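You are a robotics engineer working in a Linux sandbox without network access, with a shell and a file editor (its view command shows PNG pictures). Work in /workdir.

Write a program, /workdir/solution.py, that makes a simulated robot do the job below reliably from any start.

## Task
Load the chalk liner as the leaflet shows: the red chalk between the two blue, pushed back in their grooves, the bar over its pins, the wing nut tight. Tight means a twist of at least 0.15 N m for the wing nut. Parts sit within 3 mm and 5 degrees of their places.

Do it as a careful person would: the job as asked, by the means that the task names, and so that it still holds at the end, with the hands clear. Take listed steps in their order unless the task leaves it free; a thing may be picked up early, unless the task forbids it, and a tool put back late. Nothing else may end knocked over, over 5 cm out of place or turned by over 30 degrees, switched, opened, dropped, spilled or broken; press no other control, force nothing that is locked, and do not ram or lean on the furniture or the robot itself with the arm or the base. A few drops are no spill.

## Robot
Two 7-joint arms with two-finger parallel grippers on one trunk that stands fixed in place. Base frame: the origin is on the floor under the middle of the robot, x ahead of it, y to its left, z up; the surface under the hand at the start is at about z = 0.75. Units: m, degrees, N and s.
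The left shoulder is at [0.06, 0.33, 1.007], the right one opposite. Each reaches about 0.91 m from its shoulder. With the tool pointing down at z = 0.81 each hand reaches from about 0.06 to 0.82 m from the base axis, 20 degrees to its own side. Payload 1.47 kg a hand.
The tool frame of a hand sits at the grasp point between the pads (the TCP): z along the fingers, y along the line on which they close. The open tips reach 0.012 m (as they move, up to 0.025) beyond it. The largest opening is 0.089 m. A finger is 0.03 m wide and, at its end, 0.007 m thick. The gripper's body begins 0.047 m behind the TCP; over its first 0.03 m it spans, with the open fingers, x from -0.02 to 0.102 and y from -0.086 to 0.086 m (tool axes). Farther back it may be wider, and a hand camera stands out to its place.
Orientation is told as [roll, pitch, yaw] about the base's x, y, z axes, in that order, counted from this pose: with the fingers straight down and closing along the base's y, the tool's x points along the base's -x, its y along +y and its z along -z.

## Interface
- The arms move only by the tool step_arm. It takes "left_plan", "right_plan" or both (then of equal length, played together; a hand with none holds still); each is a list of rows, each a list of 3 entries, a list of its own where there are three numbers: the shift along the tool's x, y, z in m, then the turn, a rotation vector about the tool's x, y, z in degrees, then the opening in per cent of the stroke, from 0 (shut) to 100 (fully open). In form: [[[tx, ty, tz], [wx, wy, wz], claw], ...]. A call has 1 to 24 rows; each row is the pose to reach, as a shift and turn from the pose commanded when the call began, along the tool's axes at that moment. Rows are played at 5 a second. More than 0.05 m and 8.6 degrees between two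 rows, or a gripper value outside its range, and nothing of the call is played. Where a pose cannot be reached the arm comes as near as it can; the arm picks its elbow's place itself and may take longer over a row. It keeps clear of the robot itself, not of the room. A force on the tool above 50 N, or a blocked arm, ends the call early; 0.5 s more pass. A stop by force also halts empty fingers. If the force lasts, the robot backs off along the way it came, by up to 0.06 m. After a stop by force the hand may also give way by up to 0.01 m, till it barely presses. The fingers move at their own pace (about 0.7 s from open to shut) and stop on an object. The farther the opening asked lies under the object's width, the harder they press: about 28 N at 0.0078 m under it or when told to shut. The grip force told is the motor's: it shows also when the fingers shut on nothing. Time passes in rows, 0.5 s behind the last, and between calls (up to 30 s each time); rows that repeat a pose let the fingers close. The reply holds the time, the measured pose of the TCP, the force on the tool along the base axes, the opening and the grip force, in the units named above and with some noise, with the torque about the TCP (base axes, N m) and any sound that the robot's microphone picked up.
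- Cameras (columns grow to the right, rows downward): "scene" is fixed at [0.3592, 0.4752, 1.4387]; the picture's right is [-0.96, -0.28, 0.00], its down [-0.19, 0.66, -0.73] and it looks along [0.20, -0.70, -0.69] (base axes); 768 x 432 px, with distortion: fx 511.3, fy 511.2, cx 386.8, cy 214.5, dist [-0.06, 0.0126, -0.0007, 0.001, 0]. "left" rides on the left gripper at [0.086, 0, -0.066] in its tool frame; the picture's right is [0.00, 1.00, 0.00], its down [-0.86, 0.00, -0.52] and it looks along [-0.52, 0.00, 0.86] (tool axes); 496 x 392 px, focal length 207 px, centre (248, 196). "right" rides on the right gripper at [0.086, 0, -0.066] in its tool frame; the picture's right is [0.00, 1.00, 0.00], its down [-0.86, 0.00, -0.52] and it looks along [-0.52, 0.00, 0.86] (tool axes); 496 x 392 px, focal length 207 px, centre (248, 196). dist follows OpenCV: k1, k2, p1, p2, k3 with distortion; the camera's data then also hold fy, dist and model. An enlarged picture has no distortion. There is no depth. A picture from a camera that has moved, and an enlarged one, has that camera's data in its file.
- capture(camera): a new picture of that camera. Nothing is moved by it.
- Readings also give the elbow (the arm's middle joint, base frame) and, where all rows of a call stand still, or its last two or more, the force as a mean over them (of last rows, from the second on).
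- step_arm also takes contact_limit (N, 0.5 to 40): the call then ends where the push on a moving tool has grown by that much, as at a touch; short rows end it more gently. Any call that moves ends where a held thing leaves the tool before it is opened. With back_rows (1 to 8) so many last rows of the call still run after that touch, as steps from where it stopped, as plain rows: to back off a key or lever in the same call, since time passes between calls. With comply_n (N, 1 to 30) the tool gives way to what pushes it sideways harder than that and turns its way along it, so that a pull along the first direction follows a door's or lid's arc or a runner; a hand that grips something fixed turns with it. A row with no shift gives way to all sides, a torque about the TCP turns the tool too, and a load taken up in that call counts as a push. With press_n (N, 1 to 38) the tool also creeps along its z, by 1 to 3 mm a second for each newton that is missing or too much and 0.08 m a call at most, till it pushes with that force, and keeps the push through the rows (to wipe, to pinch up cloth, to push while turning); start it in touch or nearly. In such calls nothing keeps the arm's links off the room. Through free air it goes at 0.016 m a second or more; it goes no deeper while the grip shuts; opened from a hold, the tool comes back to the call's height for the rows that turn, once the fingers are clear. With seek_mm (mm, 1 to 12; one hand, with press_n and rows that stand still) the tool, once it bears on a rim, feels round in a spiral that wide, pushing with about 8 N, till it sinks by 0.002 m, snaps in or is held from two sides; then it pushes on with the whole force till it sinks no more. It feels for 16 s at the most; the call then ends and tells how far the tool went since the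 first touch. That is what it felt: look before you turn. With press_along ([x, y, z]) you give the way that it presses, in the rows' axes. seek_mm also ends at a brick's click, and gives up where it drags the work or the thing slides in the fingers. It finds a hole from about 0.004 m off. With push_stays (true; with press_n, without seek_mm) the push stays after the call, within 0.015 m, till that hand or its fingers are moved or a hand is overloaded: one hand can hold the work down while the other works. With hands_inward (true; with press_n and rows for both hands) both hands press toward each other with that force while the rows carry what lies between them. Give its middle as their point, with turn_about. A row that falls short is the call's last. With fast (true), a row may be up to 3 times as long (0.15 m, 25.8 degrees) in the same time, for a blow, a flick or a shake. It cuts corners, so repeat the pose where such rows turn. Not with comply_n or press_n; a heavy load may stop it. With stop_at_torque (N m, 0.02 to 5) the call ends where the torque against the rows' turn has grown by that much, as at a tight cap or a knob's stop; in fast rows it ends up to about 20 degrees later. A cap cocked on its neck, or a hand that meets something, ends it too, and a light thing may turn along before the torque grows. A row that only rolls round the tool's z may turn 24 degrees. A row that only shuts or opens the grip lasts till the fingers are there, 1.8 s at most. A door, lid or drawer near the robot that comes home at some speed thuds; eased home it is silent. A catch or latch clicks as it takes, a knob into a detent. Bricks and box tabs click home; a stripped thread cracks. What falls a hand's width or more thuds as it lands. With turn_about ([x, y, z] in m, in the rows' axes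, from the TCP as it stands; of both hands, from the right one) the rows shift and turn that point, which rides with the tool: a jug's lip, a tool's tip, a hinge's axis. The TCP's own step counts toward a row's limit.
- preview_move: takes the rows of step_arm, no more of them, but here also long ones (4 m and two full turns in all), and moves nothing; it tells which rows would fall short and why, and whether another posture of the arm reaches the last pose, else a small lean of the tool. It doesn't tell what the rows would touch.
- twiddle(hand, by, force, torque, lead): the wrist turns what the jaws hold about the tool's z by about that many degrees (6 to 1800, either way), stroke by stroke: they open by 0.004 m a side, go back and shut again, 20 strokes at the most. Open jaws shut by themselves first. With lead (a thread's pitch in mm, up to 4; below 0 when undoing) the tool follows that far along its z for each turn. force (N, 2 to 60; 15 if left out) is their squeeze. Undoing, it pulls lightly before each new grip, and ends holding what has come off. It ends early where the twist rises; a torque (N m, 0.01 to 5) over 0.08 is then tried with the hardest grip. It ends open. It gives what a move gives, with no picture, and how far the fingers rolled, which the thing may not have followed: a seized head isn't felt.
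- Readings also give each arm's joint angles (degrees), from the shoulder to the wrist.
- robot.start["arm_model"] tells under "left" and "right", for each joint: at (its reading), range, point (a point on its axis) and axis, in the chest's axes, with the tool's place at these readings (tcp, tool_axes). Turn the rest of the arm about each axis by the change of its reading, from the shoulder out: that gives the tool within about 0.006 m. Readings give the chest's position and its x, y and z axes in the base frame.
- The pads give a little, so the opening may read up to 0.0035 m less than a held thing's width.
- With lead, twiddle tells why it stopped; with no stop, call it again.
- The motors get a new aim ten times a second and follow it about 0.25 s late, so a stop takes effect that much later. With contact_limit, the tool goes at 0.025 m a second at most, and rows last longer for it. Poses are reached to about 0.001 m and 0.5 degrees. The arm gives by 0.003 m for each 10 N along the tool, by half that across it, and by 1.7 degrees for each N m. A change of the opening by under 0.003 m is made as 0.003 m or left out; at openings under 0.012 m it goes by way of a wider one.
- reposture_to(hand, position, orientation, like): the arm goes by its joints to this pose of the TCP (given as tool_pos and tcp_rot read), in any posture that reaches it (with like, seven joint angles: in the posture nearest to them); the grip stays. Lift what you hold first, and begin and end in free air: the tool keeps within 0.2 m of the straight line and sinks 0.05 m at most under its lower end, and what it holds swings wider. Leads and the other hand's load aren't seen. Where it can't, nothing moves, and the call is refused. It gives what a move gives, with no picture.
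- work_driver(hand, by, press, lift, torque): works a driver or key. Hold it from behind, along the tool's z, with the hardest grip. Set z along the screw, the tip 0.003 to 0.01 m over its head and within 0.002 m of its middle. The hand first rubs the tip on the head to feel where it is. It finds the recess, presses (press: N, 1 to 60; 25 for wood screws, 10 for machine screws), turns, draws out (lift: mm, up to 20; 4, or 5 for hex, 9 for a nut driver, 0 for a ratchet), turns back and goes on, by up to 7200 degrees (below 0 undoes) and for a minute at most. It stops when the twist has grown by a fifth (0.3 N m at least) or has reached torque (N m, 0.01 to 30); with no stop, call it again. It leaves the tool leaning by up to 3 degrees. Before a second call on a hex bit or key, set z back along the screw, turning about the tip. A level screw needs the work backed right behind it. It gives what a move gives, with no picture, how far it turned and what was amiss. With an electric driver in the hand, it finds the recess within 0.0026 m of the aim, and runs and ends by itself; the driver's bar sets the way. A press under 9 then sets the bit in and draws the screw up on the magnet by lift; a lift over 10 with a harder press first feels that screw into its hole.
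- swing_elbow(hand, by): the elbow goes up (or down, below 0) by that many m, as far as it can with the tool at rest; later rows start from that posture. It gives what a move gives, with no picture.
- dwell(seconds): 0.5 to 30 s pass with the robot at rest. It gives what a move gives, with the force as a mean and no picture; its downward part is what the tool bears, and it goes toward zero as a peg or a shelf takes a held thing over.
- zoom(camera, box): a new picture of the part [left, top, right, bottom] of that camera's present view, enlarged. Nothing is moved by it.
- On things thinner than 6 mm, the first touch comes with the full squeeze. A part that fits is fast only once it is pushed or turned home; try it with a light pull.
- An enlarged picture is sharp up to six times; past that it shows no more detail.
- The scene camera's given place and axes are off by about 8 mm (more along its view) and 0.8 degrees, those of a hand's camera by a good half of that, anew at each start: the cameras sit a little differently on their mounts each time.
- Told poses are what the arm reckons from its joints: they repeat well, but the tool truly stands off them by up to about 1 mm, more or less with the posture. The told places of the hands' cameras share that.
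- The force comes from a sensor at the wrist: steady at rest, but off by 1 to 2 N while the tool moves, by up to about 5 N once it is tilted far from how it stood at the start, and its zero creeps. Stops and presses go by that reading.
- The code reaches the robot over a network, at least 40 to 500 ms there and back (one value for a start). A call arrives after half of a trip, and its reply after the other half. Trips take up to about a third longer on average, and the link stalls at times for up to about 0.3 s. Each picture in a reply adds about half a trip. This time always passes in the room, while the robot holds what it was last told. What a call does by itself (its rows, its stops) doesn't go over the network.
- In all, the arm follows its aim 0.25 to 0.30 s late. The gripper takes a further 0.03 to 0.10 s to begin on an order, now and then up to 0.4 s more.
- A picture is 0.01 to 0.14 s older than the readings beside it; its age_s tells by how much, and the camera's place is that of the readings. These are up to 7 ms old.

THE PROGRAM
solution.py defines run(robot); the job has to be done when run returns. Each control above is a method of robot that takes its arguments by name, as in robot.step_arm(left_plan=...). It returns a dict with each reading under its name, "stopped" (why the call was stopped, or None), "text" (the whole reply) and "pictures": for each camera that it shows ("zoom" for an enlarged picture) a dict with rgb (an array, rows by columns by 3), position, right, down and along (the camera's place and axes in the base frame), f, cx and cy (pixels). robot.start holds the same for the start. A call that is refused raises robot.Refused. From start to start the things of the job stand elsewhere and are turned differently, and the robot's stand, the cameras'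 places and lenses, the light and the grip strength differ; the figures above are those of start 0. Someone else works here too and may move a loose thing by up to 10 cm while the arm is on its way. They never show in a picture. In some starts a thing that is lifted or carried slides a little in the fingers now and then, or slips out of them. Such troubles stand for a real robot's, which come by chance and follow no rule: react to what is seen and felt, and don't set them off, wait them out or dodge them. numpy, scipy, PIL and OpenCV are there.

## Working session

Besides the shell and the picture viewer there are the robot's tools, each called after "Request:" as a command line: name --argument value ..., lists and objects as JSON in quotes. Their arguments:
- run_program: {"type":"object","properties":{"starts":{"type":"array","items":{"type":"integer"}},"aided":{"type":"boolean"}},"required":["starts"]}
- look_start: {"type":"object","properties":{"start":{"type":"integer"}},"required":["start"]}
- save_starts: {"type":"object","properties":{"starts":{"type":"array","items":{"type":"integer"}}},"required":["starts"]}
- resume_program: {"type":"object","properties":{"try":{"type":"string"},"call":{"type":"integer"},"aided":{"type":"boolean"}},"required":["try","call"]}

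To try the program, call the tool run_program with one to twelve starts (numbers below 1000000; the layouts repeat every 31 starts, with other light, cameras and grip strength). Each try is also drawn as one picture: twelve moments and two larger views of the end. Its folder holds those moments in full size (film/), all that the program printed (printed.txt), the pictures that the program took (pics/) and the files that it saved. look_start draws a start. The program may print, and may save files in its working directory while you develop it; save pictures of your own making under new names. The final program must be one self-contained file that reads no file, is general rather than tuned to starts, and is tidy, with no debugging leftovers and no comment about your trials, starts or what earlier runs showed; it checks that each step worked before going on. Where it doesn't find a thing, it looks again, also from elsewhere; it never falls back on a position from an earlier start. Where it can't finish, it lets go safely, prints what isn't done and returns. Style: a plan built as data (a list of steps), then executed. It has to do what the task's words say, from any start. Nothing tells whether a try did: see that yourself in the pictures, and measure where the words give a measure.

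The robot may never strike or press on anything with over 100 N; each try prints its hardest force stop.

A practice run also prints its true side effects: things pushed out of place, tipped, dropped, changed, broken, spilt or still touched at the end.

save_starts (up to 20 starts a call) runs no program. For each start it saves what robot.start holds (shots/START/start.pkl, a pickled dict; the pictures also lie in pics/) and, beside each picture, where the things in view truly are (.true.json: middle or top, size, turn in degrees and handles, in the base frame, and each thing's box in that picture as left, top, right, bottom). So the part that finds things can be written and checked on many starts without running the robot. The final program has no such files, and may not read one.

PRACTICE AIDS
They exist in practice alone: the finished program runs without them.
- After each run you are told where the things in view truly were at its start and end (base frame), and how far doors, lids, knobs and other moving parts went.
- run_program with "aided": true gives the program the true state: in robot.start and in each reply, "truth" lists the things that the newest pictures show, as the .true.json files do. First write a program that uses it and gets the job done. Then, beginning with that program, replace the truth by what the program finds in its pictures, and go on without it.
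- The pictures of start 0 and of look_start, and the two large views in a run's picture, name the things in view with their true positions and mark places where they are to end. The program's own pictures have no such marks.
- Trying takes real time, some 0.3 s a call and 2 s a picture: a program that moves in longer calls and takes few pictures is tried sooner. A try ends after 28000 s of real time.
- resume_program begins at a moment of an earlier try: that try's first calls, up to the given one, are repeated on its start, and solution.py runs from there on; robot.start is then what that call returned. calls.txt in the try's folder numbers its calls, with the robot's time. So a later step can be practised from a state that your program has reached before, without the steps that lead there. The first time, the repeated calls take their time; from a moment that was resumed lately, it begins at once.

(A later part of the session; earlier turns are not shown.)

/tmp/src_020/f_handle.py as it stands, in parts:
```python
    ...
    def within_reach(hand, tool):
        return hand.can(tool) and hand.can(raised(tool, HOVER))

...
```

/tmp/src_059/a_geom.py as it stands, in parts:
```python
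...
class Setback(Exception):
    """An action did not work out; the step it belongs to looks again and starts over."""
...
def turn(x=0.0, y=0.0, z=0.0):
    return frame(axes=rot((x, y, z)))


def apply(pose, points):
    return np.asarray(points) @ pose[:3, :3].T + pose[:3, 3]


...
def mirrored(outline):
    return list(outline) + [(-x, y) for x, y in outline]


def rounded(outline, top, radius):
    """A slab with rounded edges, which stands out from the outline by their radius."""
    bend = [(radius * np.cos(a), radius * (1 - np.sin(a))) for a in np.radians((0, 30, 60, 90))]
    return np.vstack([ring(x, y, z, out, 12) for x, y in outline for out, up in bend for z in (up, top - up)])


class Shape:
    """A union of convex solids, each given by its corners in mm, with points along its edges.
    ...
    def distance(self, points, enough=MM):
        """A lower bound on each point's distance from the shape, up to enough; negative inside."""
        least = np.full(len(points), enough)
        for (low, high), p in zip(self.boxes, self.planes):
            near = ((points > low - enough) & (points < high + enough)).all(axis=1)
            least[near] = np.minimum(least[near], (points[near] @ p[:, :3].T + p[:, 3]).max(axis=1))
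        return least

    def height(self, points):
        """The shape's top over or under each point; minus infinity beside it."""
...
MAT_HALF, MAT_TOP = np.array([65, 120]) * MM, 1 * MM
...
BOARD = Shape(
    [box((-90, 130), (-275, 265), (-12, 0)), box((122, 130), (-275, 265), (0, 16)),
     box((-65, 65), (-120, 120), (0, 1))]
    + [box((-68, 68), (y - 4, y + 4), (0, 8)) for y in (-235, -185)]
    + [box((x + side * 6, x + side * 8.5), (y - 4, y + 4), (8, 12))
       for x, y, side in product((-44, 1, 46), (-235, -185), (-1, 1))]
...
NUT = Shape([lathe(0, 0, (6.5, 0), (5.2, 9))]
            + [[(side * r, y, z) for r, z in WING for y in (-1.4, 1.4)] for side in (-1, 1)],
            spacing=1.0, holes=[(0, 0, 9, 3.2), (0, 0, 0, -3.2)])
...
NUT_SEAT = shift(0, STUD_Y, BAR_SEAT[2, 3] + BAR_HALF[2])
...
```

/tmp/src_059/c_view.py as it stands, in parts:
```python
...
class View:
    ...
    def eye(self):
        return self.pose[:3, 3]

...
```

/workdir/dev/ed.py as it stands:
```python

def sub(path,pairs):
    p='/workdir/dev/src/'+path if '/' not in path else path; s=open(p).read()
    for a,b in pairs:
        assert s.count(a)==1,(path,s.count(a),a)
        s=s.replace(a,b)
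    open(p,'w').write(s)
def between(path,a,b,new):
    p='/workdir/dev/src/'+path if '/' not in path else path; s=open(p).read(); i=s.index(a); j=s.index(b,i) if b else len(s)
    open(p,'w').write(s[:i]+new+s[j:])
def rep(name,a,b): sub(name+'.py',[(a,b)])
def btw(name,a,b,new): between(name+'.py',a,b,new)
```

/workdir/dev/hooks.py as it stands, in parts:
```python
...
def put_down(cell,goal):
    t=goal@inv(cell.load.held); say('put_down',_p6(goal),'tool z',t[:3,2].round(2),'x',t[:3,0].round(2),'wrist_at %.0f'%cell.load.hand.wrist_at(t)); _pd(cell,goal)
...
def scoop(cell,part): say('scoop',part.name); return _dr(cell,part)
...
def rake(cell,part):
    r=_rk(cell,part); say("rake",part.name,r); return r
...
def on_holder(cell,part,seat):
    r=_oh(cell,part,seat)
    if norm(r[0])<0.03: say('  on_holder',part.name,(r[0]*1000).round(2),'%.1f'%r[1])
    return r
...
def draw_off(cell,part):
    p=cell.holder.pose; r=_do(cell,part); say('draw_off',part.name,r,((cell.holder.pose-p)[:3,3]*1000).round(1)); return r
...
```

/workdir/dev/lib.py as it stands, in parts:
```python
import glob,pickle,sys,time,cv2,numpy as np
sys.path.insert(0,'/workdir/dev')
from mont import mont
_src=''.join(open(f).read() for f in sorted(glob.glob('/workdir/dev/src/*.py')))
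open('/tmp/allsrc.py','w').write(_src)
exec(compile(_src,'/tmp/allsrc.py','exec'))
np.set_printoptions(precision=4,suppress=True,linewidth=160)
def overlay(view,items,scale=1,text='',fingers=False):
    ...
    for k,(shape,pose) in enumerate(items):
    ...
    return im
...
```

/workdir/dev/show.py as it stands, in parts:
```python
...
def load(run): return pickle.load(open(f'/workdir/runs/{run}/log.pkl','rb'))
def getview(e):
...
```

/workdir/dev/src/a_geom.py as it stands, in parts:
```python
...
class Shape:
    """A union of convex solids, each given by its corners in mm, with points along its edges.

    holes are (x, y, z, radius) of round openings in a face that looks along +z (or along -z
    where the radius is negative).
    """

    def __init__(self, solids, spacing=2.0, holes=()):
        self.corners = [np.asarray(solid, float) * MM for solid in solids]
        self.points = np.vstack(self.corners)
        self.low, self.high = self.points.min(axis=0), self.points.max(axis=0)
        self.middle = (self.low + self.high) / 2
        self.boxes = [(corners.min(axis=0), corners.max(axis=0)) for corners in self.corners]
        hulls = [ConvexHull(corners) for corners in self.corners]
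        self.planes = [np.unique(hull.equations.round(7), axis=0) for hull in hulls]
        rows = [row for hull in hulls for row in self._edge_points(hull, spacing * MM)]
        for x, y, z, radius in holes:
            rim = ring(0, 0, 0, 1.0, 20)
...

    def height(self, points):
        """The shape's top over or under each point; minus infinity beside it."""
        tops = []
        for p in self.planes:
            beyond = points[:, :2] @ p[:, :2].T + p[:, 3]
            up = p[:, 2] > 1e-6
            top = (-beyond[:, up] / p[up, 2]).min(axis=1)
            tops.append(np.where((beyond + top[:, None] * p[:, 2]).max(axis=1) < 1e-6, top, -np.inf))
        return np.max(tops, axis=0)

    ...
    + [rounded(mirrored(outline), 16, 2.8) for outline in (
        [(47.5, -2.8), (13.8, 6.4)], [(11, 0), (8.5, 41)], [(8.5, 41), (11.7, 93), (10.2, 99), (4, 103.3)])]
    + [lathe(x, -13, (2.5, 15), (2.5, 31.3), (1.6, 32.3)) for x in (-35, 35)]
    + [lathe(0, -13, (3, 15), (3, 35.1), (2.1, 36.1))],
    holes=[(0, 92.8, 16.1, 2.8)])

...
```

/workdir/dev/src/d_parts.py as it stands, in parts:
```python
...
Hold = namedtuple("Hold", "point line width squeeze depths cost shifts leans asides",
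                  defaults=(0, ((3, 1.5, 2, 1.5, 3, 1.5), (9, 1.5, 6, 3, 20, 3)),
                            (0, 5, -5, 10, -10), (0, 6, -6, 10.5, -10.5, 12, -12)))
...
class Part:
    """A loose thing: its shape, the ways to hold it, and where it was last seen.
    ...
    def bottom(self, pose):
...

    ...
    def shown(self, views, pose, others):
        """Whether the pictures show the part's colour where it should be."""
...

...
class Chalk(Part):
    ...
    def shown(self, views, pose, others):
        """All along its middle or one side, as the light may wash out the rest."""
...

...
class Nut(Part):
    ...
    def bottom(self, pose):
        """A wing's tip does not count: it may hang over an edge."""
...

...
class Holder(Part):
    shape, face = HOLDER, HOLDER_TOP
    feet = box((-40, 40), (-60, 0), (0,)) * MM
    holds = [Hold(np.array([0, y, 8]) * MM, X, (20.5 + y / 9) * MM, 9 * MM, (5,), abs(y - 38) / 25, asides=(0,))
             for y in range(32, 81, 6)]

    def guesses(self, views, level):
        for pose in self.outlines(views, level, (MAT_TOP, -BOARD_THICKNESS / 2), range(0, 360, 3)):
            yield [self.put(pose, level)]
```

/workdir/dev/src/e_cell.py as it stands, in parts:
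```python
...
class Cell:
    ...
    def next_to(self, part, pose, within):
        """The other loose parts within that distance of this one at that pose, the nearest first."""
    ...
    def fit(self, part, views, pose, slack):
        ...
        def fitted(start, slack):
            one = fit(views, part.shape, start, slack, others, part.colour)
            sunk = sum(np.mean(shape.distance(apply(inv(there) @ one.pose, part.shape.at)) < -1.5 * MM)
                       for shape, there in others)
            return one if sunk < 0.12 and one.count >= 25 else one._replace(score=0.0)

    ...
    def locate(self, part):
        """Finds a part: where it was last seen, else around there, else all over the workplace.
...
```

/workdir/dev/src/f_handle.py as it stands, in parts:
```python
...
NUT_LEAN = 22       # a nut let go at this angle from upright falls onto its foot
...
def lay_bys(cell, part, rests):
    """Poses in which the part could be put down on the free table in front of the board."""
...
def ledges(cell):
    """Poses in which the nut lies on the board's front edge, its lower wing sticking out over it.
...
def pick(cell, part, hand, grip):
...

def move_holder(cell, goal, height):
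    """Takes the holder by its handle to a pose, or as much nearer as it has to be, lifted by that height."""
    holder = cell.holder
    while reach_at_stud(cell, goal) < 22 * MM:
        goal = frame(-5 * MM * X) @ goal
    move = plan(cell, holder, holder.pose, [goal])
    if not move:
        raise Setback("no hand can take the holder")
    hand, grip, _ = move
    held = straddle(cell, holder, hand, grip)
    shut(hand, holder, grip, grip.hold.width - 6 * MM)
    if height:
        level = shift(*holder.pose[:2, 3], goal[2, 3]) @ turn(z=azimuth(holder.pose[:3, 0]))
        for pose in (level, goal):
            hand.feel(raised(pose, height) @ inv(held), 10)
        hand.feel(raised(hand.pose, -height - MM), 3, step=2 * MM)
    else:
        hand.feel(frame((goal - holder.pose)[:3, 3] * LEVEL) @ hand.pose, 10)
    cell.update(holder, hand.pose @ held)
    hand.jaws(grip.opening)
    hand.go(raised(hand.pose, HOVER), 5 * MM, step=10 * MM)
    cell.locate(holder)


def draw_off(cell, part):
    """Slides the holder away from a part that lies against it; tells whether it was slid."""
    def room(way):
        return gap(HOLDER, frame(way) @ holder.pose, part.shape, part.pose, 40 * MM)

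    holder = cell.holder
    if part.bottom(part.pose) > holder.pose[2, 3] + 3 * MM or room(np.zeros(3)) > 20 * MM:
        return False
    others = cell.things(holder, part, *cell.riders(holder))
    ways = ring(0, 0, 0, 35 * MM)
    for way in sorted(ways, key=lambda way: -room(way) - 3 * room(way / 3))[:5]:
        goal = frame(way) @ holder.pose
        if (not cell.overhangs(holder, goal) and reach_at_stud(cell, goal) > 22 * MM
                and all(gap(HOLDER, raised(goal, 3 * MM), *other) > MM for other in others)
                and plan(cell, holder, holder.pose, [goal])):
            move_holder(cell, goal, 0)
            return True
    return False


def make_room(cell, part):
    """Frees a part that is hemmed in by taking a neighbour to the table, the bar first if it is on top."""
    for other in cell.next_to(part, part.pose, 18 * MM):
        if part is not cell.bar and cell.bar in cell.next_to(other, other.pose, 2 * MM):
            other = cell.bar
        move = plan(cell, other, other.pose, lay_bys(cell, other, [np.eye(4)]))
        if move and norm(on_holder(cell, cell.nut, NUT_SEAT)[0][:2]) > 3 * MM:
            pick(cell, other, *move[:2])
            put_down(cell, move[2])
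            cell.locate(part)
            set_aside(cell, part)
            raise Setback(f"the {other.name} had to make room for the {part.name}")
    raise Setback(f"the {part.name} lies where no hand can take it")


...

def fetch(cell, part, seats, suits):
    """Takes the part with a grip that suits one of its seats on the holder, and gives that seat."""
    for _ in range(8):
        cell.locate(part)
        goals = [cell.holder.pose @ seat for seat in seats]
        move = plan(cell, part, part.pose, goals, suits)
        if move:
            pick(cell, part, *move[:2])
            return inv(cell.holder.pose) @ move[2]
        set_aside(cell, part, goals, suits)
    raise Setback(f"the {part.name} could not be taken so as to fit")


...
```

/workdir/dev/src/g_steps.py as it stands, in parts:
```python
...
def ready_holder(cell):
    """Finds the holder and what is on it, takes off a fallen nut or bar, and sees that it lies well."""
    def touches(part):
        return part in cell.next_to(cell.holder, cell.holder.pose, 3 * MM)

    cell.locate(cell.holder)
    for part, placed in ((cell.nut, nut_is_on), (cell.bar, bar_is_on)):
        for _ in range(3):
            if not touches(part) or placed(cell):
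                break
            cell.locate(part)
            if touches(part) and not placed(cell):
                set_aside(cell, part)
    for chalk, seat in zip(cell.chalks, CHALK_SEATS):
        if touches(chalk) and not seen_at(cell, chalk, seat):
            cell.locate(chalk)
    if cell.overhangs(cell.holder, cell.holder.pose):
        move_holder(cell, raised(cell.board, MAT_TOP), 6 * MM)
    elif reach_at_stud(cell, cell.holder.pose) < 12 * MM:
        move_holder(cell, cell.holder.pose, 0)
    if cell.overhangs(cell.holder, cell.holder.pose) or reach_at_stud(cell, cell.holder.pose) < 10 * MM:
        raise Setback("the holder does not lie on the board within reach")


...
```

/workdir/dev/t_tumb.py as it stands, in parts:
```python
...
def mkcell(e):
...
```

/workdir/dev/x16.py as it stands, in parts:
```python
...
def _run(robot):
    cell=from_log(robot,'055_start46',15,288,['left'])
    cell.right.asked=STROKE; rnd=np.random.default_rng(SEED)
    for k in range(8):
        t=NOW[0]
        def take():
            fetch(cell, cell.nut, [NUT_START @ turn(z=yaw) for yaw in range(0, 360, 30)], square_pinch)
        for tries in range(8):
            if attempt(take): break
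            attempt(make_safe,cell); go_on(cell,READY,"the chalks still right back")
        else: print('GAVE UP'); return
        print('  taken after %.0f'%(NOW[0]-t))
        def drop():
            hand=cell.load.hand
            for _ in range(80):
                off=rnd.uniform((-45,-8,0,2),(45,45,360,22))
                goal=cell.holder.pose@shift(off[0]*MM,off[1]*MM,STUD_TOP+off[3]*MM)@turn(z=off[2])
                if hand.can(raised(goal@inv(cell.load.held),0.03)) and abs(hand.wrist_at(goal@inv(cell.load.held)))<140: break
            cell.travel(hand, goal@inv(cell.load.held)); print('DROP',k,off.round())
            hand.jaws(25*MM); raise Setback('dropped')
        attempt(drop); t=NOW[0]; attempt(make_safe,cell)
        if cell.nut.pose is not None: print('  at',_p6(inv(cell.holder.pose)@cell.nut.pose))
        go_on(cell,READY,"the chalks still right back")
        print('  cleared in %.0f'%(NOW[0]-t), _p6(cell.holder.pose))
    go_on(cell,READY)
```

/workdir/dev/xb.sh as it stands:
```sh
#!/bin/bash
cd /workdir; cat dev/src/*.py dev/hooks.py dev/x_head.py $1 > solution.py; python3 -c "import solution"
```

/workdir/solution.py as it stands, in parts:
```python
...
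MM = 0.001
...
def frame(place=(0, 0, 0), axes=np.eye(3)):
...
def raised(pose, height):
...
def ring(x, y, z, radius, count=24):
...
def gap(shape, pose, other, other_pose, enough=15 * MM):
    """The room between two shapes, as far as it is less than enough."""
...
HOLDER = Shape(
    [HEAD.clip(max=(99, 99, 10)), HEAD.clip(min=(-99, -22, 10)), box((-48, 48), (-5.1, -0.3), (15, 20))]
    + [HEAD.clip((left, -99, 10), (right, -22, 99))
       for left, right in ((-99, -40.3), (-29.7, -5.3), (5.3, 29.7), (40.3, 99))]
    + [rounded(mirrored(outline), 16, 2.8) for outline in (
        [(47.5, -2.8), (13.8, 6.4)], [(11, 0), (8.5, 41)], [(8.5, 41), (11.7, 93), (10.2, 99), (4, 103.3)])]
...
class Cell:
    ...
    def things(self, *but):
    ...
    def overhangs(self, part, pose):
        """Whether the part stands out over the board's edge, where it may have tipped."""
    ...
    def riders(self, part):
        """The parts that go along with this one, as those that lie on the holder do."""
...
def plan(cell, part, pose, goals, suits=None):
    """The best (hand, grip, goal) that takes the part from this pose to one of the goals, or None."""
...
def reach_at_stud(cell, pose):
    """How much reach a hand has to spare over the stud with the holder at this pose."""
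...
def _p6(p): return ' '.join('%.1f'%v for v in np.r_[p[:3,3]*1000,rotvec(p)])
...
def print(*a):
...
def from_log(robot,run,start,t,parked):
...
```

```bash
cd /workdir; grep -n "draw_off\|pick holder" -A0 runs/062_start46/trace.txt | cut -c1-170; grep -A3 "pick holder" runs/062_start46/trace.txt | grep jaws; cat > dev/t_draw.py <<'EOF'
import sys; sys.path.insert(0,'/workdir'); 
import os; os.chdir('/tmp')
from solution import *
import solution as S
class R:
    start={}
cell=from_log(R(),'062_start46',15,float(sys.argv[1]),['right']); holder=cell.holder; part=cell.nut
for h in cell.hands: pass
print(S._p6(inv(holder.pose)@part.pose),'reach %.1f'%(reach_at_stud(cell,holder.pose)*1000))
def room(way): return gap(HOLDER, frame(way) @ holder.pose, part.shape, part.pose, 40 * MM)
others = cell.things(holder, part, *cell.riders(holder))
for way in sorted(ring(0,0,0,35*MM), key=lambda way: -room(way) - 3 * room(way / 3))[:10]:
    goal=frame(way)@holder.pose
    print((way*1000).round(),'room %.1f %.1f'%(room(way)*1000,room(way/3)*1000),'over',cell.overhangs(holder,goal),'reach %.1f'%(reach_at_stud(cell,goal)*1000),[round(gap(HOLDER, raised(goal, 3 * MM), *o)*1000) for o in others],bool(plan(cell,holder,holder.pose,[goal])))
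EOF
python3 dev/t_draw.py 452; python3 dev/t_draw.py 1660
```

```text
267:[ 452.2] draw_off wing nut False [0. 0. 0.]
--
279:[ 493.8] draw_off wing nut False [0. 0. 0.]
--
352:[ 564.3] draw_off wing nut False [0. 0. 0.]
--
364:[ 607.1] draw_off wing nut False [0. 0. 0.]
--
455:[ 712.9] draw_off wing nut False [0. 0. 0.]
--
475:[ 767.2] draw_off wing nut False [0. 0. 0.]
--
491:[ 795.0] draw_off wing nut False [0. 0. 0.]
--
753:[1174.3] draw_off wing nut False [0. 0. 0.]
--
765:[1219.6] pick holder left cost 2.18 w 29.4 tool [669.9 105.4 790.6] z [ 0.   -0.1  -0.99] x [ 0.03 -0.99  0.1 ] held 78.7 0.0 35.8 -124.2 124.2 -6.5 [-10.  64.  66.  
--
770:[1257.3] draw_off wing nut True [  9.7 -33.8   0.4]
--
1028:[1615.8] draw_off wing nut False [0. 0. 0.]
--
1040:[1663.5] draw_off wing nut False [0. 0. 0.]
--
1052:[1717.0] pick holder left cost 1.68 w 29.4 tool [679.4  69.5 790.8] z [ 0.  0. -1.] x [ 0.04 -1.    0.  ] held 80.0 0.0 27.5 127.3 -127.3 -0.0 [-111.   51.  113.  11
--
1057:[1762.6] draw_off wing nut True [  8.2 -34.1   0.2]
[1248.8]   jaws 20.4 -> 25.2 sq 17.1 planned 29.4
[1754.1]   jaws 20.4 -> 24.7 sq 17.2 planned 29.4
[0] -33.0 19.9 0.2 0.1 0.2 20.4 reach 27.2
[0] [ 30. -18.   0.] room 26.2 11.1 over False reach -2.8 [3] True
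[0] [34. -9.  0.] room 23.0 12.0 over False reach -6.7 [3] True
[0] [ 25. -25.   0.] room 22.7 10.1 over False reach 5.3 [3] True
[0] [35.  0.  0.] room 15.9 12.2 over False reach -3.7 [3] True
[0] [ 18. -30.   0.] room 17.5 8.0 over False reach 14.2 [3] True
[0] [34.  9.  0.] room 12.4 9.2 over False reach 1.2 [3] True
[0] [  9. -34.   0.] room 10.7 6.0 over False reach 23.2 [3] True
[0] [30. 17.  0.] room 5.3 6.3 over False reach 7.9 [3] True
[0] [ -0. -35.   0.] room 3.1 3.6 over False reach 31.8 [3] True
[0] [25. 25.  0.] room -2.3 3.5 over False reach 16.0 [3] True
[0] -25.8 8.4 6.3 5.5 -111.5 -105.8 reach 23.9
[0] [ 30. -18.   0.] room 25.0 9.3 over False reach 4.0 [3, 15] True
[0] [ 25. -25.   0.] room 20.5 9.0 over False reach 12.0 [3, 15] True
[0] [34. -9.  0.] room 16.9 7.2 over False reach -2.6 [3, 15] True
[0] [ 18. -30.   0.] room 14.5 6.9 over False reach 20.7 [3, 15] True
[0] [35.  0.  0.] room 10.9 4.7 over False reach -7.4 [3, 15] True
[0] [  9. -34.   0.] room 8.4 4.2 over False reach 29.8 [3, 15] True
[0] [34.  9.  0.] room 4.7 2.0 over False reach -10.2 [3, 15] True
[0] [ -0. -35.   0.] room -0.1 1.5 over False reach 38.5 [3, 15] False
[0] [30. 17.  0.] room -1.3 -0.9 over False reach -10.7 [3, 15] True
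[0] [ -9. -34.   0.] room -4.7 -1.4 over False reach 46.2 [3, 15] True
```

```bash
cd /workdir; cat > /tmp/e.py <<'EOF'
import sys; sys.path.insert(0,'dev')
from ed import *
rep('d_parts','''    holds = [Hold(np.array([0, y, 8]) * MM, X, (20.5 + y / 9) * MM, 9 * MM, (5,), abs(y - 38) / 25, asides=(0,))
             for y in range(32, 81, 6)]''','''    holds = [Hold(np.array([0, y, 8]) * MM, X, 25.5 * MM, 9 * MM, (5,), abs(y - 38) / 25, asides=(0,))
             for y in range(32, 81, 6)]''')
btw('f_handle','def move_holder(','    move = plan(cell, holder','''def within_reach(cell, pose):
    """The holder's pose, brought as much nearer as the work at the stud needs."""
    while reach_at_stud(cell, pose) < 22 * MM:
        pose = frame(-5 * MM * X) @ pose
    return pose


def move_holder(cell, goal, height):
    """Takes the holder by its handle to a pose, lifted by that height."""
    holder = cell.holder
''')
rep('g_steps','move_holder(cell, raised(cell.board, MAT_TOP), 6 * MM)','move_holder(cell, within_reach(cell, raised(cell.board, MAT_TOP)), 6 * MM)')
rep('g_steps','move_holder(cell, cell.holder.pose, 0)','move_holder(cell, within_reach(cell, cell.holder.pose), 0)')
rep('f_handle','''        if (not cell.overhangs(holder, goal) and reach_at_stud(cell, goal) > 22 * MM
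''','''        if (not cell.overhangs(holder, goal) and reach_at_stud(cell, goal) > -15 * MM
''')
btw('f_handle','def make_room(cell, part):','def fetch(','''def take_neighbour(cell, part):
    """Takes what lies next to a part to the table, the bar first if it is on top; tells whether it did."""
    for other in cell.next_to(part, part.pose, 18 * MM):
        if part is not cell.bar and cell.bar in cell.next_to(other, other.pose, 2 * MM):
            other = cell.bar
        move = plan(cell, other, other.pose, lay_bys(cell, other, [np.eye(4)]))
        if move and norm(on_holder(cell, cell.nut, NUT_SEAT)[0][:2]) > 3 * MM:
            pick(cell, other, *move[:2])
            put_down(cell, move[2])
            return True
    return False


def way_aside(cell, part, seats, suits):
    """A plan that takes the part to the table, to where it can be taken for one of the seats.

    A nut that lies on its side is stood up there, if need be by way of the board's edge.
    """
    if part is cell.nut and part.pose[2, 2] < 0.7:
        standing = lay_bys(cell, part, [turn(x=lean) for lean in (NUT_LEAN, -NUT_LEAN)])
        return plan(cell, part, part.pose, standing, tips_only) or plan(cell, part, part.pose, ledges(cell))
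    handy = (pose for pose in lay_bys(cell, part, [np.eye(4)]) if not seats or plan(cell, part, pose, seats, suits))
    return plan(cell, part, part.pose, list(islice(handy, 16)))


def set_aside(cell, part, seats=(), suits=None):
    """Moves the part to the table or toward it; where room has to be made for that, the step starts over."""
    move = way_aside(cell, part, seats, suits)
    cornered = part is cell.nut and part in cell.next_to(cell.holder, cell.holder.pose, 10 * MM)
    if (move and not cornered) or not draw_off(cell, part):
        if move:
            pick(cell, part, *move[:2])
            put_down(cell, move[2])
            return
        if scoop(cell, part):
            return
        cell.obstacles = []
        if rake(cell, part):
            return
        if not take_neighbour(cell, part):
            raise Setback(f"the {part.name} lies where no hand can take it")
    cell.obstacles = []
    cell.locate(part)
    set_aside(cell, part)
    raise Setback(f"room had to be made for the {part.name}")


''')
EOF
python3 /tmp/e.py; dev/xb.sh dev/x16.py; awk 'length>120' dev/src/*.py
```

```text
(no output)
```

Request:
resume_program --try "055_start46" --call 180 --aided true

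```text
start 46: the program ran to its end; ended at 2611 s after 1255 calls; force stops 0; side effects: none; picture: runs/063_start46/film.png
truly, at the start (base frame, m): blue chalk middle [0.676, -0.185, 0.775], turned -90.0 degrees; red chalk middle [0.631, -0.185, 0.775], turned -90.0 degrees; blue chalk middle [0.721, -0.185, 0.775], turned -90.0 degrees; clamp bar middle [0.67, 0.22, 0.774], turned 180.0 degrees; wing nut middle [0.765, 0.22, 0.771], turned -90.0 degrees; cleaning drawer middle [0.463, -0.7, 0.637], slid to 0.0 (shut 0.0, open 0.27)
truly, at the end (base frame, m): blue chalk middle [0.65, -0.098, 0.778], turned 93.0 degrees; red chalk middle [0.684, -0.096, 0.778], turned 93.0 degrees; blue chalk middle [0.719, -0.094, 0.778], turned 93.0 degrees; clamp bar middle [0.682, -0.057, 0.787], turned -177.0 degrees; wing nut middle [0.705, -0.024, 0.775], turned 37.0 degrees; liner holder middle [0.681, -0.016, 0.781], turned -177.0 degrees; liner parts board middle [0.695, 0.02, 0.764], turned -90.0 degrees; liner leaflet middle [0.924, 0.032, 0.883], turned -88.0 degrees; stationery drawer middle [0.464, 0.1, 0.637], slid to 0.0 (shut 0.0, open 0.27); white-clipped folder middle [0.845, -0.445, 0.763], turned -98.0 degrees; manila folder middle [0.829, -0.458, 0.757], turned -97.0 degrees; manila folder cover middle [0.826, -0.471, 0.759], turned to -0.0 degrees (shut 0.0, open 182.0)
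truly, parts that move: cleaning drawer slides from 0 (shut) to 270 (open) mm: 0 at the start, 0 to 0 on the way, 0 at the end; stationery drawer slides from 0 (shut) to 270 (open) mm: 0 at the start, 0 to 0 on the way, 0 at the end; white-clipped folder cover turns from 0 (shut) to 182 (open) degrees: -0 at the start, -0 to -0 on the way, -0 at the end; manila folder cover turns from 0 (shut) to 182 (open) degrees: -0 at the start, -0 to -0 on the way, -0 at the end; navy folder cover turns from 0 (shut) to 182 (open) degrees: -0 at the start, -0 to -0 on the way, -0 at the end; cleaner spray trigger turns from 0 (shut) to 20 (open) degrees: -0 at the start, -0 to -0 on the way, -0 at the end
[303]   taken after 15
[308] DROP 0 [-33.  18. 217.   3.]
[309]   setback: dropped
[312]   at -34.7 18.2 0.2 0.3 -0.0 -143.6
[331]   cleared in 21 672.9 24.9 763.5 0.0 0.2 0.5
[392]   setback: room had to be made for the wing nut
[448]   taken after 118
[452] DROP 1 [-32.  41.  25.   5.]
[453]   setback: dropped
[456]   at -30.5 41.0 0.1 -0.1 -0.0 25.8
[474]   cleared in 22 671.8 7.2 763.2 0.2 0.0 1.5
[524]   setback: room had to be made for the wing nut
[583]   taken after 108
[587] DROP 2 [15.  7. 50. 18.]
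[588]   setback: dropped
[595]   at 49.0 20.5 6.6 -16.2 -118.7 -118.3
[617]   cleared in 28 675.3 7.4 763.3 0.0 0.1 2.8
[674]   setback: room had to be made for the wing nut
[751]   setback: the fingers did not shut on the wing nut
[865]   taken after 248
[870] DROP 3 [-13.  23.  85.  18.]
[871]   setback: dropped
[876]   at -18.1 25.9 9.8 90.7 -91.0 -52.0
[938]   setback: room had to be made for the wing nut
[959]   cleared in 88 679.6 -34.3 763.4 0.0 0.2 3.6
[1015]   taken after 56
[1023] DROP 4 [-38.  39. 155.   5.]
[1024]   setback: dropped
[1027]   at -37.6 39.5 -0.2 0.0 0.3 155.5
[1046]   cleared in 22 680.8 -33.3 763.4 0.1 0.2 2.9
[1059]   taken after 13
[1065] DROP 5 [ 16.   3. 325.   6.]
[1066]   setback: dropped
[1292]   setback: the wing nut is nowhere to be seen
[1313]   cleared in 246 679.5 -34.2 763.6 0.0 0.2 3.6
[1465]   setback: the wing nut is nowhere to be seen
[1604]   setback: the wing nut is nowhere to be seen
[1815]   setback: the wing nut is nowhere to be seen
[2008]   setback: the wing nut is nowhere to be seen
[2114]   setback: the wing nut is nowhere to be seen
[2307]   setback: the wing nut is nowhere to be seen
[2472]   setback: the wing nut is nowhere to be seen
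[2589]   setback: the wing nut is nowhere to be seen
[2611] GAVE UP
```

```bash
cd /workdir; cat dev/show.py dev/t_tumb.py; grep -v "^\[......\] \(done\|==\)" runs/063_start46/trace.txt | cut -c1-200 | grep -v "on_holder\|see holder\|see .* chalk\|see bar\|confirm holder\|SHORT" | awk -F'[][]' '$2+0>1064 && $2+0<1470' | head -40
```

```text
# show.py RUN cols scale n n n ... : logged pictures with the best fit of each shape drawn in
import sys; sys.path.insert(0,'/workdir/dev')
from lib import *
SH=dict(HOLDER=HOLDER,CHALK=CHALK,BAR=BAR,NUT=NUT,MAT=MAT,STUD=None)
def load(run): return pickle.load(open(f'/workdir/runs/{run}/log.pkl','rb'))
def getview(e):
    pic=dict(e['pic']); pic['rgb']=cv2.imdecode(pic['jpg'],1); return View(pic,e['mount'],e['w'])
if __name__=='__main__':
    L=load(sys.argv[1]); ims=[]
    for a in sys.argv[4:]:
        raw=a.endswith('r'); n=int(a.rstrip('r')); e=L[n]; best={}
        for f in e['fits']:
            key=f[0] if f[0]!='CHALK' else ('CHALK',tuple((f[1][:2,3]*50).round()))
            if key not in best or f[4]>best[key][4]: best[key]=f
        items=[] if raw else [(SH[f[0]],f[3]) for f in best.values()]
        ims.append(overlay(getview(e),items,float(sys.argv[3]),f"#{n} t{e['t']:.0f} {e['side']} "+' '.join('%s %.2f'%(f[0][:3],f[4]) for f in best.values())))
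    mont(ims,int(sys.argv[2]),'/workdir/pics/a.png')
import sys; sys.path.insert(0,'/workdir/dev')
from show import *
def mkcell(e):
    c=Cell.__new__(Cell); c.board=e['board']; c.holder,c.bar,c.nut=Holder('holder'),Bar('bar'),Nut('wing nut',brass)
    c.chalks=[Chalk('blue chalk',blue),Chalk('red chalk',red),Chalk('blue chalk',blue)]; c.parts=[c.holder,*c.chalks,c.bar,c.nut]; c.load=None; c.obstacles=[]
    for p,q in zip(c.parts,e['parts']): p.pose=q
    return c
if __name__=='__main__':
    L=load(sys.argv[1]); ims=[]
    for n in map(int,sys.argv[2:]):
        e=L[n]; c=mkcell(e); v=getview(e); t=time.time(); f=c.candidates(c.nut,[v])
        print(n,e['side'],'%.1fs'%(time.time()-t),[('%.2f'%g.score,g.count,(apply(g.pose,NUT.middle)*1000).round(1),g.pose[2,:3].round(2)) for g in f[:2]])
        ims.append(overlay(v,[(NUT,f[0].pose)] if f else [],0.8,'#%d %.2f'%(n,f[0].score if f else 0)))
    mont(ims,4,'/workdir/pics/a.png')
[1065.4] DROP 5 [ 16.   3. 325.   6.]
[1066.5]     play [0. 0. 0.] z 840.0 F [-0.14 -0.12 -0.27]
[1066.5]   setback: dropped
[1070.1]   confirm wing nut #203 False best 0.71 695.7 -30.2 779.4 0.0 -0.0 -32.8
[1087.2]   confirm wing nut #206 False best 0.74 694.0 -20.0 769.9 69.0 83.6 99.5
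[1094.3]   confirm wing nut #207 False best 0.73 695.4 -22.8 769.9 19.3 105.0 95.7
[1117.2]   confirm wing nut #210 False best 0.78 707.2 -17.2 769.9 81.6 38.5 14.6
[1124.0]   confirm wing nut #211 False best 0.77 707.3 -17.1 769.9 81.7 38.2 14.2
[1148.1]   confirm wing nut #214 False best 0.73 697.8 -30.6 784.5 23.6 102.6 92.2
[1155.0]   confirm wing nut #215 False best 0.70 697.7 -30.6 785.3 23.2 102.8 92.5
[1186.4]   confirm wing nut #222 False best 0.70 699.1 -30.9 785.9 74.8 -73.8 -91.5
[1193.2]   confirm wing nut #223 False best 0.70 700.1 -33.2 785.9 67.9 -85.4 -100.8
[1229.8]   confirm wing nut #226 False best 0.08 615.6 -152.7 768.9 86.5 44.6 66.7
[1231.9]   confirm wing nut #227 False best 0.72 701.2 -18.8 769.9 8.2 110.3 103.7
[1261.2]   confirm wing nut #232 False best 0.72 695.7 -15.9 769.9 12.7 108.3 100.6
[1270.0]   confirm wing nut #233 False best 0.05 664.3 -150.9 768.9 86.2 45.9 67.9
[1284.9]   confirm wing nut #236 False best 0.74 706.8 -11.6 773.3 92.9 -87.6 -50.6
[1292.5]   confirm wing nut #237 False best 0.09 686.2 -141.8 772.3 120.0 -0.7 -0.5
[1292.5]   setback: the wing nut is nowhere to be seen
[1312.7]   cleared in 246 679.5 -34.2 763.6 0.0 0.2 3.6
[1332.0]   confirm wing nut #252 False best 0.60 704.7 -27.5 785.9 80.1 -62.6 -82.3
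[1354.3]   confirm wing nut #255 False best 0.60 697.2 -31.6 785.0 36.7 105.0 105.0
[1360.5]   confirm wing nut #256 False best 0.60 694.5 -22.6 785.2 52.2 105.6 116.1
[1407.3]   confirm wing nut #265 False best 0.65 709.8 -19.0 773.2 119.8 7.1 4.1
[1433.4]   confirm wing nut #268 False best 0.61 699.3 -20.5 763.4 -0.0 -0.0 135.0
[1439.0]   confirm wing nut #269 False best 0.61 698.7 -27.0 786.1 78.1 -67.4 -86.3
[1464.6]   setback: the wing nut is nowhere to be seen
```

```bash
cd /workdir; python3 dev/show.py 063_start46 3 0.8 203r 206r 210r 203 206 210; python3 dev/t_tumb.py 063_start46 203 206 210 214 > /tmp/o.txt; cat /tmp/o.txt; python3 dev/show.py 063_start46 3 0.8 203r 206r 210r 203 206 210
```

```text
203 right 5.6s [('0.24', 93, array([700.8, -14.2, 769.9]), array([0.28, 0.96, 0.  ]))]
206 right 5.7s [('0.20', 153, array([708.2, -24.2, 769.9]), array([-0.28,  0.96,  0.  ]))]
210 right 5.6s [('0.28', 124, array([707.2, -17.7, 769.9]), array([ 0.28,  0.96, -0.  ]))]
214 right 5.4s [('0.16', 144, array([700.4, -15.4, 769.9]), array([ 0.28,  0.96, -0.  ]))]
```

View /workdir/pics/a.png

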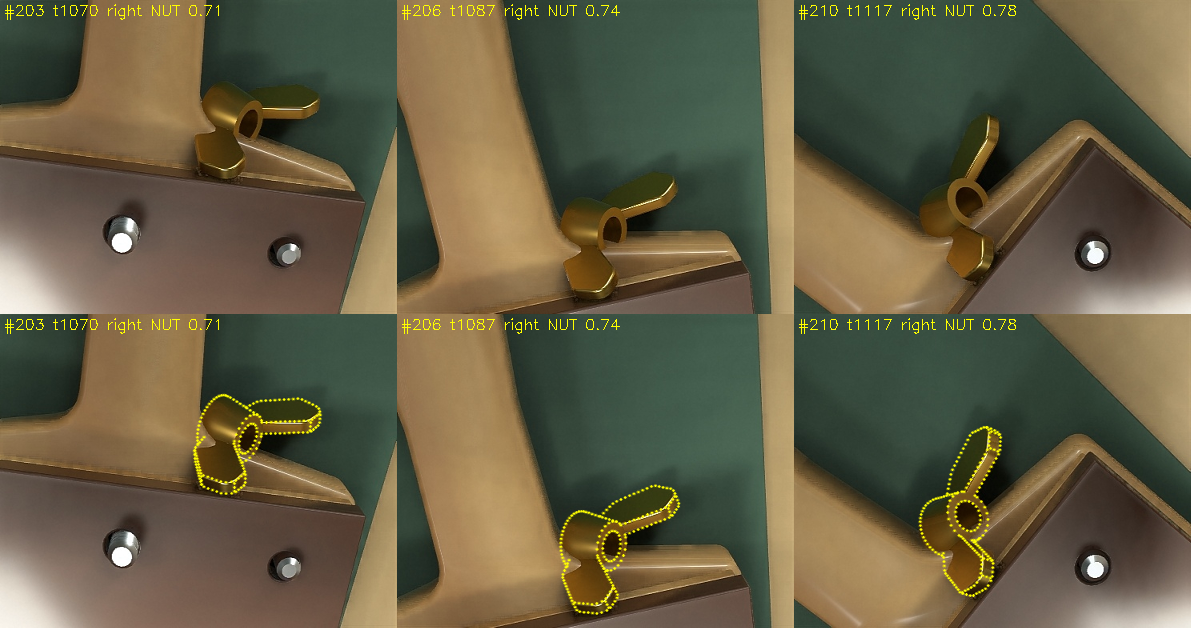

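```bash
cd /workdir; cat > /tmp/t.py <<'EOF'
import sys; sys.path.insert(0,'/workdir/dev')
from t_tumb import *
L=load('063_start46')
sol=[c/MM for c in HOLDER.corners]; print(len(sol))
CORE=Shape(sol[:7]+sol[8:])
for n in (203,206,207,210,214,222,252,265):
    e=L[n]; c=mkcell(e)
    fs=sorted([f for f in e['fits'] if f[0]=='NUT'],key=lambda f:-f[4])[:3]
    for f in fs:
        P=apply(inv(c.holder.pose)@f[3],NUT.at)
        print(n,'%.2f'%f[4],(apply(inv(c.holder.pose)@f[3],NUT.middle)*1000).round(1),'low %.1f'%(P[:,2].min()*1000),'sunk %.2f core %.2f'%(np.mean(HOLDER.distance(P)<-1.5*MM),np.mean(CORE.distance(P)<-1.5*MM)),'board %.2f'%np.mean(BOARD.distance(apply(inv(c.board)@f[3],NUT.at))<-1.5*MM), c.nut.shown([getview(e)],f[3],c.things(c.nut)))
EOF
python3 /tmp/t.py
```

```text
13
203 0.71 [24.3  8.1 11.4] low -0.2 sunk 0.21 core 0.00 board 0.00 True
203 0.71 [24.3  8.1 11.3] low -0.3 sunk 0.21 core 0.00 board 0.00 True
203 0.71 [24.4  8.1 11.1] low -0.5 sunk 0.21 core 0.00 board 0.00 True
206 0.74 [24.2  7.7 10.7] low -0.9 sunk 0.23 core 0.00 board 0.00 True
206 0.74 [24.2  7.7 10.7] low -0.8 sunk 0.23 core 0.00 board 0.00 True
206 0.73 [24.2  7.7 10.7] low -0.8 sunk 0.23 core 0.00 board 0.00 True
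207 0.73 [24.2  7.9 10.5] low -1.0 sunk 0.22 core 0.00 board 0.00 True
207 0.73 [24.2  7.9 10.5] low -1.0 sunk 0.22 core 0.00 board 0.00 True
207 0.73 [24.2  7.9 10.5] low -1.0 sunk 0.22 core 0.00 board 0.00 True
210 0.78 [22.8  7.5  6.5] low -4.4 sunk 0.22 core 0.03 board 0.11 True
210 0.71 [23.6  8.  10.3] low -1.2 sunk 0.23 core 0.00 board 0.00 True
210 0.71 [23.7  8.  10.9] low -0.7 sunk 0.22 core 0.00 board 0.00 True
214 0.73 [24.1  7.8 10.2] low -1.3 sunk 0.23 core 0.00 board 0.00 True
214 0.73 [24.1  7.8 10.3] low -1.2 sunk 0.23 core 0.00 board 0.00 True
214 0.73 [24.1  7.8 10.5] low -1.1 sunk 0.23 core 0.00 board 0.00 True
222 0.70 [24.5  8.1 11.4] low -0.2 sunk 0.21 core 0.00 board 0.00 True
222 0.70 [24.5  8.  11.3] low -0.3 sunk 0.21 core 0.00 board 0.00 True
222 0.70 [24.6  8.  11.2] low -0.4 sunk 0.21 core 0.00 board 0.00 True
252 0.60 [24.7  7.7 12.8] low 1.3 sunk 0.21 core 0.00 board 0.00 True
252 0.59 [24.6  8.1 11.3] low -0.3 sunk 0.21 core 0.00 board 0.00 True
252 0.44 [24.9  9.6  6. ] low -9.4 sunk 0.14 core 0.00 board 0.13 True
265 0.65 [24.5  8.1 11.4] low -0.2 sunk 0.21 core 0.00 board 0.00 True
265 0.65 [24.5  8.  11.4] low -0.2 sunk 0.21 core 0.00 board 0.00 True
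265 0.46 [24.7  8.4  8.9] low -4.7 sunk 0.20 core 0.00 board 0.05 True
```

```bash
cd /workdir; cat > /tmp/e.py <<'EOF'
import sys; sys.path.insert(0,'dev')
from ed import *
rep('a_geom','''    where the radius is negative).
    """

    def __init__(self, solids, spacing=2.0, holes=()):
        self.corners = [np.asarray(solid, float) * MM for solid in solids]
''','''    where the radius is negative).  trim are further solids, into which other things may dip.
    """

    def __init__(self, solids, spacing=2.0, holes=(), trim=()):
        self.corners, self.firm = [np.asarray(solid, float) * MM for solid in (*solids, *trim)], len(solids)
''')
rep('a_geom','''    def height(self, points):''','''    def buries(self, points):
        """The share of the points that lie deep inside the shape."""
        depths = [(points @ p[:, :3].T + p[:, 3]).max(axis=1) for p in self.planes[:self.firm]]
        return np.mean(np.min(depths, axis=0) < -1.5 * MM)

    def height(self, points):''')
rep('a_geom','''        [(47.5, -2.8), (13.8, 6.4)], [(11, 0), (8.5, 41)], [(8.5, 41), (11.7, 93), (10.2, 99), (4, 103.3)])]''','''        [(11, 0), (8.5, 41)], [(8.5, 41), (11.7, 93), (10.2, 99), (4, 103.3)])]''')
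rep('a_geom','''    holes=[(0, 92.8, 16.1, 2.8)])''','''    holes=[(0, 92.8, 16.1, 2.8)], trim=[rounded(mirrored([(47.5, -2.8), (13.8, 6.4)]), 16, 2.8)])''')
rep('e_cell','''            sunk = sum(np.mean(shape.distance(apply(inv(there) @ one.pose, part.shape.at)) < -1.5 * MM)
                       for shape, there in others)
''','''            sunk = sum(shape.buries(apply(inv(there) @ one.pose, part.shape.at)) for shape, there in others)
''')
rep('f_handle','''    if part.bottom(part.pose) > holder.pose[2, 3] + 3 * MM or room(np.zeros(3)) > 20 * MM:''','''    if Part.bottom(part, part.pose) > holder.pose[2, 3] + 6 * MM or room(np.zeros(3)) > 20 * MM:''')
EOF
python3 /tmp/e.py; dev/xb.sh dev/x16.py; awk 'length>120' dev/src/*.py; cat dev/lib.py | head -20;  python3 dev/t_tumb.py 063_start46 203 206 210 214 252; grep -n " 106[5-7]\.[0-9] s" runs/063_start46/calls.txt
```

```text
import glob,pickle,sys,time,cv2,numpy as np
sys.path.insert(0,'/workdir/dev')
from mont import mont
_src=''.join(open(f).read() for f in sorted(glob.glob('/workdir/dev/src/*.py')))
open('/tmp/allsrc.py','w').write(_src)
exec(compile(_src,'/tmp/allsrc.py','exec'))
np.set_printoptions(precision=4,suppress=True,linewidth=160)
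def overlay(view,items,scale=1,text='',fingers=False):
    im=np.ascontiguousarray(view.rgb[:,:,::-1].astype(np.uint8))
    if scale!=1: im=cv2.resize(im,None,fx=scale,fy=scale,interpolation=cv2.INTER_CUBIC)
    cols=[(0,255,255),(255,0,255),(0,255,0),(255,255,0),(255,255,255),(0,0,255)]
    for k,(shape,pose) in enumerate(items):
        idx,_=shape.edges_seen(apply(inv(pose),view.eye)); pts=apply(pose,shape.at[idx])
        if not fingers: pts=pts[view.sees(pts)]
        for u,v in (view.project(pts)+0.5)*scale-0.5:
            if abs(u)<5000 and abs(v)<5000: cv2.circle(im,(int(round(u*16)),int(round(v*16))),12,cols[k%6],-1,cv2.LINE_AA,4)
    cv2.putText(im,text,(3,15),0,0.5,(0,255,255),1)
    return im
def p6(pose): return np.r_[pose[:3,3]*1000,rotvec(pose)].round(2)
203 right 5.4s [('0.69', 165, array([704.7, -23.9, 775.2]), array([ 0.69, -0.38,  0.62]))]
206 right 5.6s [('0.71', 148, array([704.6, -24.3, 774.1]), array([-0.68,  0.39,  0.62]))]
210 right 5.6s [('0.70', 150, array([704. , -24.2, 773.3]), array([-0.67,  0.38,  0.64]))]
214 right 5.4s [('0.70', 148, array([704.5, -24.3, 773.9]), array([-0.68,  0.37,  0.63]))]
252 left 5.1s [('0.59', 143, array([703.7, -24.9, 776.2]), array([-0.67,  0.38,  0.64]))]
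793:793 1065.4 s step_arm
794:794 1066.5 s step_arm
```

```bash
cd /workdir; sed -e "s/from_log(robot,'055_start46',15,288,\['left'\])/from_log(robot,'063_start46',15,1067,['left']); attempt(make_safe,cell); attempt(cell.locate,cell.nut); go_on(cell,READY,'the chalks still right back')/" -e 's/SEED=11/SEED=12/' -e 's/range(8):\s*$/range(5):/' dev/x16.py > dev/x17.py; cat dev/x17.py | head -12; dev/xb.sh dev/x17.py
```

```text
SEED=12
def _run(robot):
    cell=from_log(robot,'063_start46',15,1067,['left']); attempt(make_safe,cell); attempt(cell.locate,cell.nut); go_on(cell,READY,'the chalks still right back')
    cell.right.asked=STROKE; rnd=np.random.default_rng(SEED)
    for k in range(5):
        t=NOW[0]
        def take():
            fetch(cell, cell.nut, [NUT_START @ turn(z=yaw) for yaw in range(0, 360, 30)], square_pinch)
        for tries in range(5):
            if attempt(take): break
            attempt(make_safe,cell); go_on(cell,READY,"the chalks still right back")
        else: print('GAVE UP'); return
```

Request:
resume_program --try "063_start46" --call 794 --aided true

```text
start 46: the program ran to its end; ended at 2072 s after 608 calls; force stops 0; side effects: none; picture: runs/064_start46/film.png
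truly, at the start (base frame, m): blue chalk middle [0.676, -0.185, 0.775], turned -90.0 degrees; red chalk middle [0.631, -0.185, 0.775], turned -90.0 degrees; blue chalk middle [0.721, -0.185, 0.775], turned -90.0 degrees; clamp bar middle [0.67, 0.22, 0.774], turned 180.0 degrees; wing nut middle [0.765, 0.22, 0.771], turned -90.0 degrees; cleaning drawer middle [0.463, -0.7, 0.637], slid to 0.0 (shut 0.0, open 0.27)
truly, at the end (base frame, m): blue chalk middle [0.655, -0.141, 0.778], turned 92.0 degrees; red chalk middle [0.69, -0.14, 0.778], turned 92.0 degrees; blue chalk middle [0.726, -0.139, 0.779], turned 92.0 degrees; clamp bar middle [0.689, -0.101, 0.788], turned -177.0 degrees; wing nut middle [0.655, -0.055, 0.769], turned 36.0 degrees; liner holder middle [0.687, -0.06, 0.782], turned -178.0 degrees; liner parts board middle [0.695, 0.02, 0.764], turned -90.0 degrees; liner leaflet middle [0.924, 0.032, 0.883], turned -88.0 degrees; white-clipped folder middle [0.845, -0.445, 0.763], turned -98.0 degrees; manila folder middle [0.829, -0.458, 0.757], turned -97.0 degrees; white-clipped folder cover middle [0.839, -0.458, 0.766], turned to -0.0 degrees (shut 0.0, open 182.0); manila folder cover middle [0.826, -0.471, 0.759], turned to -0.0 degrees (shut 0.0, open 182.0); navy folder middle [0.832, -0.485, 0.752], turned -97.0 degrees; document envelope middle [1.094, -0.184, 0.935], turned -88.0 degrees; navy folder cover middle [0.827, -0.498, 0.754], turned to -0.0 degrees (shut 0.0, open 182.0); document envelope middle [1.118, -0.183, 0.93], turned -88.0 degrees
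truly, parts that move: cleaning drawer slides from 0 (shut) to 270 (open) mm: 0 at the start, 0 to 0 on the way, 0 at the end; stationery drawer slides from 0 (shut) to 270 (open) mm: 0 at the start, 0 to 0 on the way, 0 at the end; white-clipped folder cover turns from 0 (shut) to 182 (open) degrees: -0 at the start, -0 to -0 on the way, -0 at the end; manila folder cover turns from 0 (shut) to 182 (open) degrees: -0 at the start, -0 to -0 on the way, -0 at the end; navy folder cover turns from 0 (shut) to 182 (open) degrees: -0 at the start, -0 to -0 on the way, -0 at the end
[1143]   setback: room had to be made for the wing nut
[1180]   taken after 17
[1184] DROP 0 [-14.   4. 241.   4.]
[1185]   setback: dropped
[1193]   at -22.0 16.3 9.6 65.2 -119.5 -68.9
[1214]   cleared in 28 656.8 -58.6 763.4 0.0 0.2 3.0
[1276]   setback: room had to be made for the wing nut
[1350]   taken after 136
[1355] DROP 1 [-35.   6. 150.  11.]
[1356]   setback: dropped
[1364]   at -23.3 17.7 6.5 10.3 -109.4 -102.5
[1423]   cleared in 67 687.2 -76.3 763.3 0.0 0.3 2.9
[1486]   setback: the wing nut lies where no hand can take it
[1620]   setback: the wing nut lies where no hand can take it
[1744]   setback: the wing nut lies where no hand can take it
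[1873]   setback: the wing nut lies where no hand can take it
[1996]   setback: the wing nut lies where no hand can take it
[2071] GAVE UP
```

```bash
cd /workdir; grep -v "^\[......\] \(done\|==\)" runs/064_start46/trace.txt | cut -c1-200 | grep -v "on_holder\|see holder\|see .* chalk\|see bar\|SHORT" | awk -F'[][]' '$2+0>1355 && $2+0<1500' | head -40; sed -i "s/'062_start46'/sys.argv[2]/" dev/t_draw.py; dev/xb.sh dev/x17.py; python3 dev/t_draw.py 1430 064_start46
```

```text
[1355.8]     play [0. 0. 0.] z 844.4 F [-0.21  0.11  0.07]
[1355.8]   setback: dropped
[1363.7]   confirm wing nut #73 True best 0.64 662.9 -60.4 769.9 12.9 -108.2 -100.4
[1363.7]   at -23.3 17.7 6.5 10.3 -109.4 -102.5
[1369.7]   confirm holder #74 True best 0.71 687.5 -77.2 763.2 0.0 -0.2 2.8
[1371.0]   confirm wing nut #75 True best 0.67 662.9 -60.2 769.9 12.4 -108.3 -100.7
[1371.0] draw_off wing nut False [0. 0. 0.]
[1371.0] scoop wing nut
[1393.3]   see wing nut #76 True score 0.67 n 197 moved [-0.6 -0.2 -0.1] at 662.3 -60.4 769.8 29.5 -110.5 -110.5
[1404.4] rake wing nut True
[1422.7]   cleared in 67 687.2 -76.3 763.3 0.0 0.3 2.9
[1429.7]   confirm wing nut #89 True best 0.58 660.3 -62.0 769.9 52.2 -106.1 -116.1
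[1429.7] draw_off wing nut False [0. 0. 0.]
[1429.7] scoop wing nut
[1429.7] rake wing nut False
[1429.7] pick bar right cost 0.40 w 45.0 tool [687.8 -99.2 808.3] z [-0.  0. -1.] x [-1.   -0.05  0.  ] held 0.0 0.0 21.0 0.0 -179.9 -0.0 [ -4.  57.  58.  70. -46.  77. 110.]
[1466.8]   jaws 37.0 -> 44.7 sq 27.6 planned 45.0
[1468.3]   held #92 -0.0 0.0 20.4 0.3 -179.7 -0.1 score ['0.86', '0.86'] w 44.7 [ -16.   74.   77.   66.  -70.   84. -135.]
[1468.3] put_down 514.7 85.4 754.4 0.0 0.0 0.0 tool z [ 0.01  0.   -1.  ] x [-1.   -0.   -0.01] wrist_at -123
[1474.5]   held #93 0.0 0.0 20.4 0.3 -179.6 0.3 score ['0.88', '0.88'] w 44.7 [  -5.   73.   78.   85.  -72.   80. -104.]
[1478.3] STOP right stopped in row 6 (right hand): the force on the tool changed by as much as was asked; the commanded pose now l at [514.6  85.3 774.7] F [0.1 0.  0.3] M [-0.01 -0.08 -0.01]
[1485.5]   confirm wing nut #94 True best 0.57 660.5 -62.0 770.0 60.3 -105.4 -121.1
[1485.5] draw_off wing nut False [0. 0. 0.]
[1485.5] scoop wing nut
[1485.5] rake wing nut False
[1485.5]   setback: the wing nut lies where no hand can take it
[0] -26.2 15.6 6.5 50.4 -108.7 -117.7 reach 45.3
[0] [ 30. -18.   0.] room 26.1 12.4 over False reach 22.9 [-4] True
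[0] [34. -9.  0.] room 23.1 10.8 over False reach 17.0 [-2] False
[0] [ 25. -25.   0.] room 21.8 11.2 over False reach 30.4 [-4] True
[0] [ 18. -30.   0.] room 17.3 9.6 over False reach 39.0 [-4] True
[0] [35.  0.  0.] room 15.9 8.6 over False reach 12.8 [3] False
[0] [  9. -34.   0.] room 10.0 7.7 over False reach 48.0 [-4] False
[0] [34.  9.  0.] room 10.1 6.6 over False reach 10.8 [3] False
[0] [ -0. -35.   0.] room 2.8 5.3 over False reach 56.9 [-4] False
[0] [30. 17.  0.] room 4.3 4.3 over False reach 11.1 [3] True
[0] [25. 25.  0.] room -3.4 1.9 over False reach 13.5 [3] True
```

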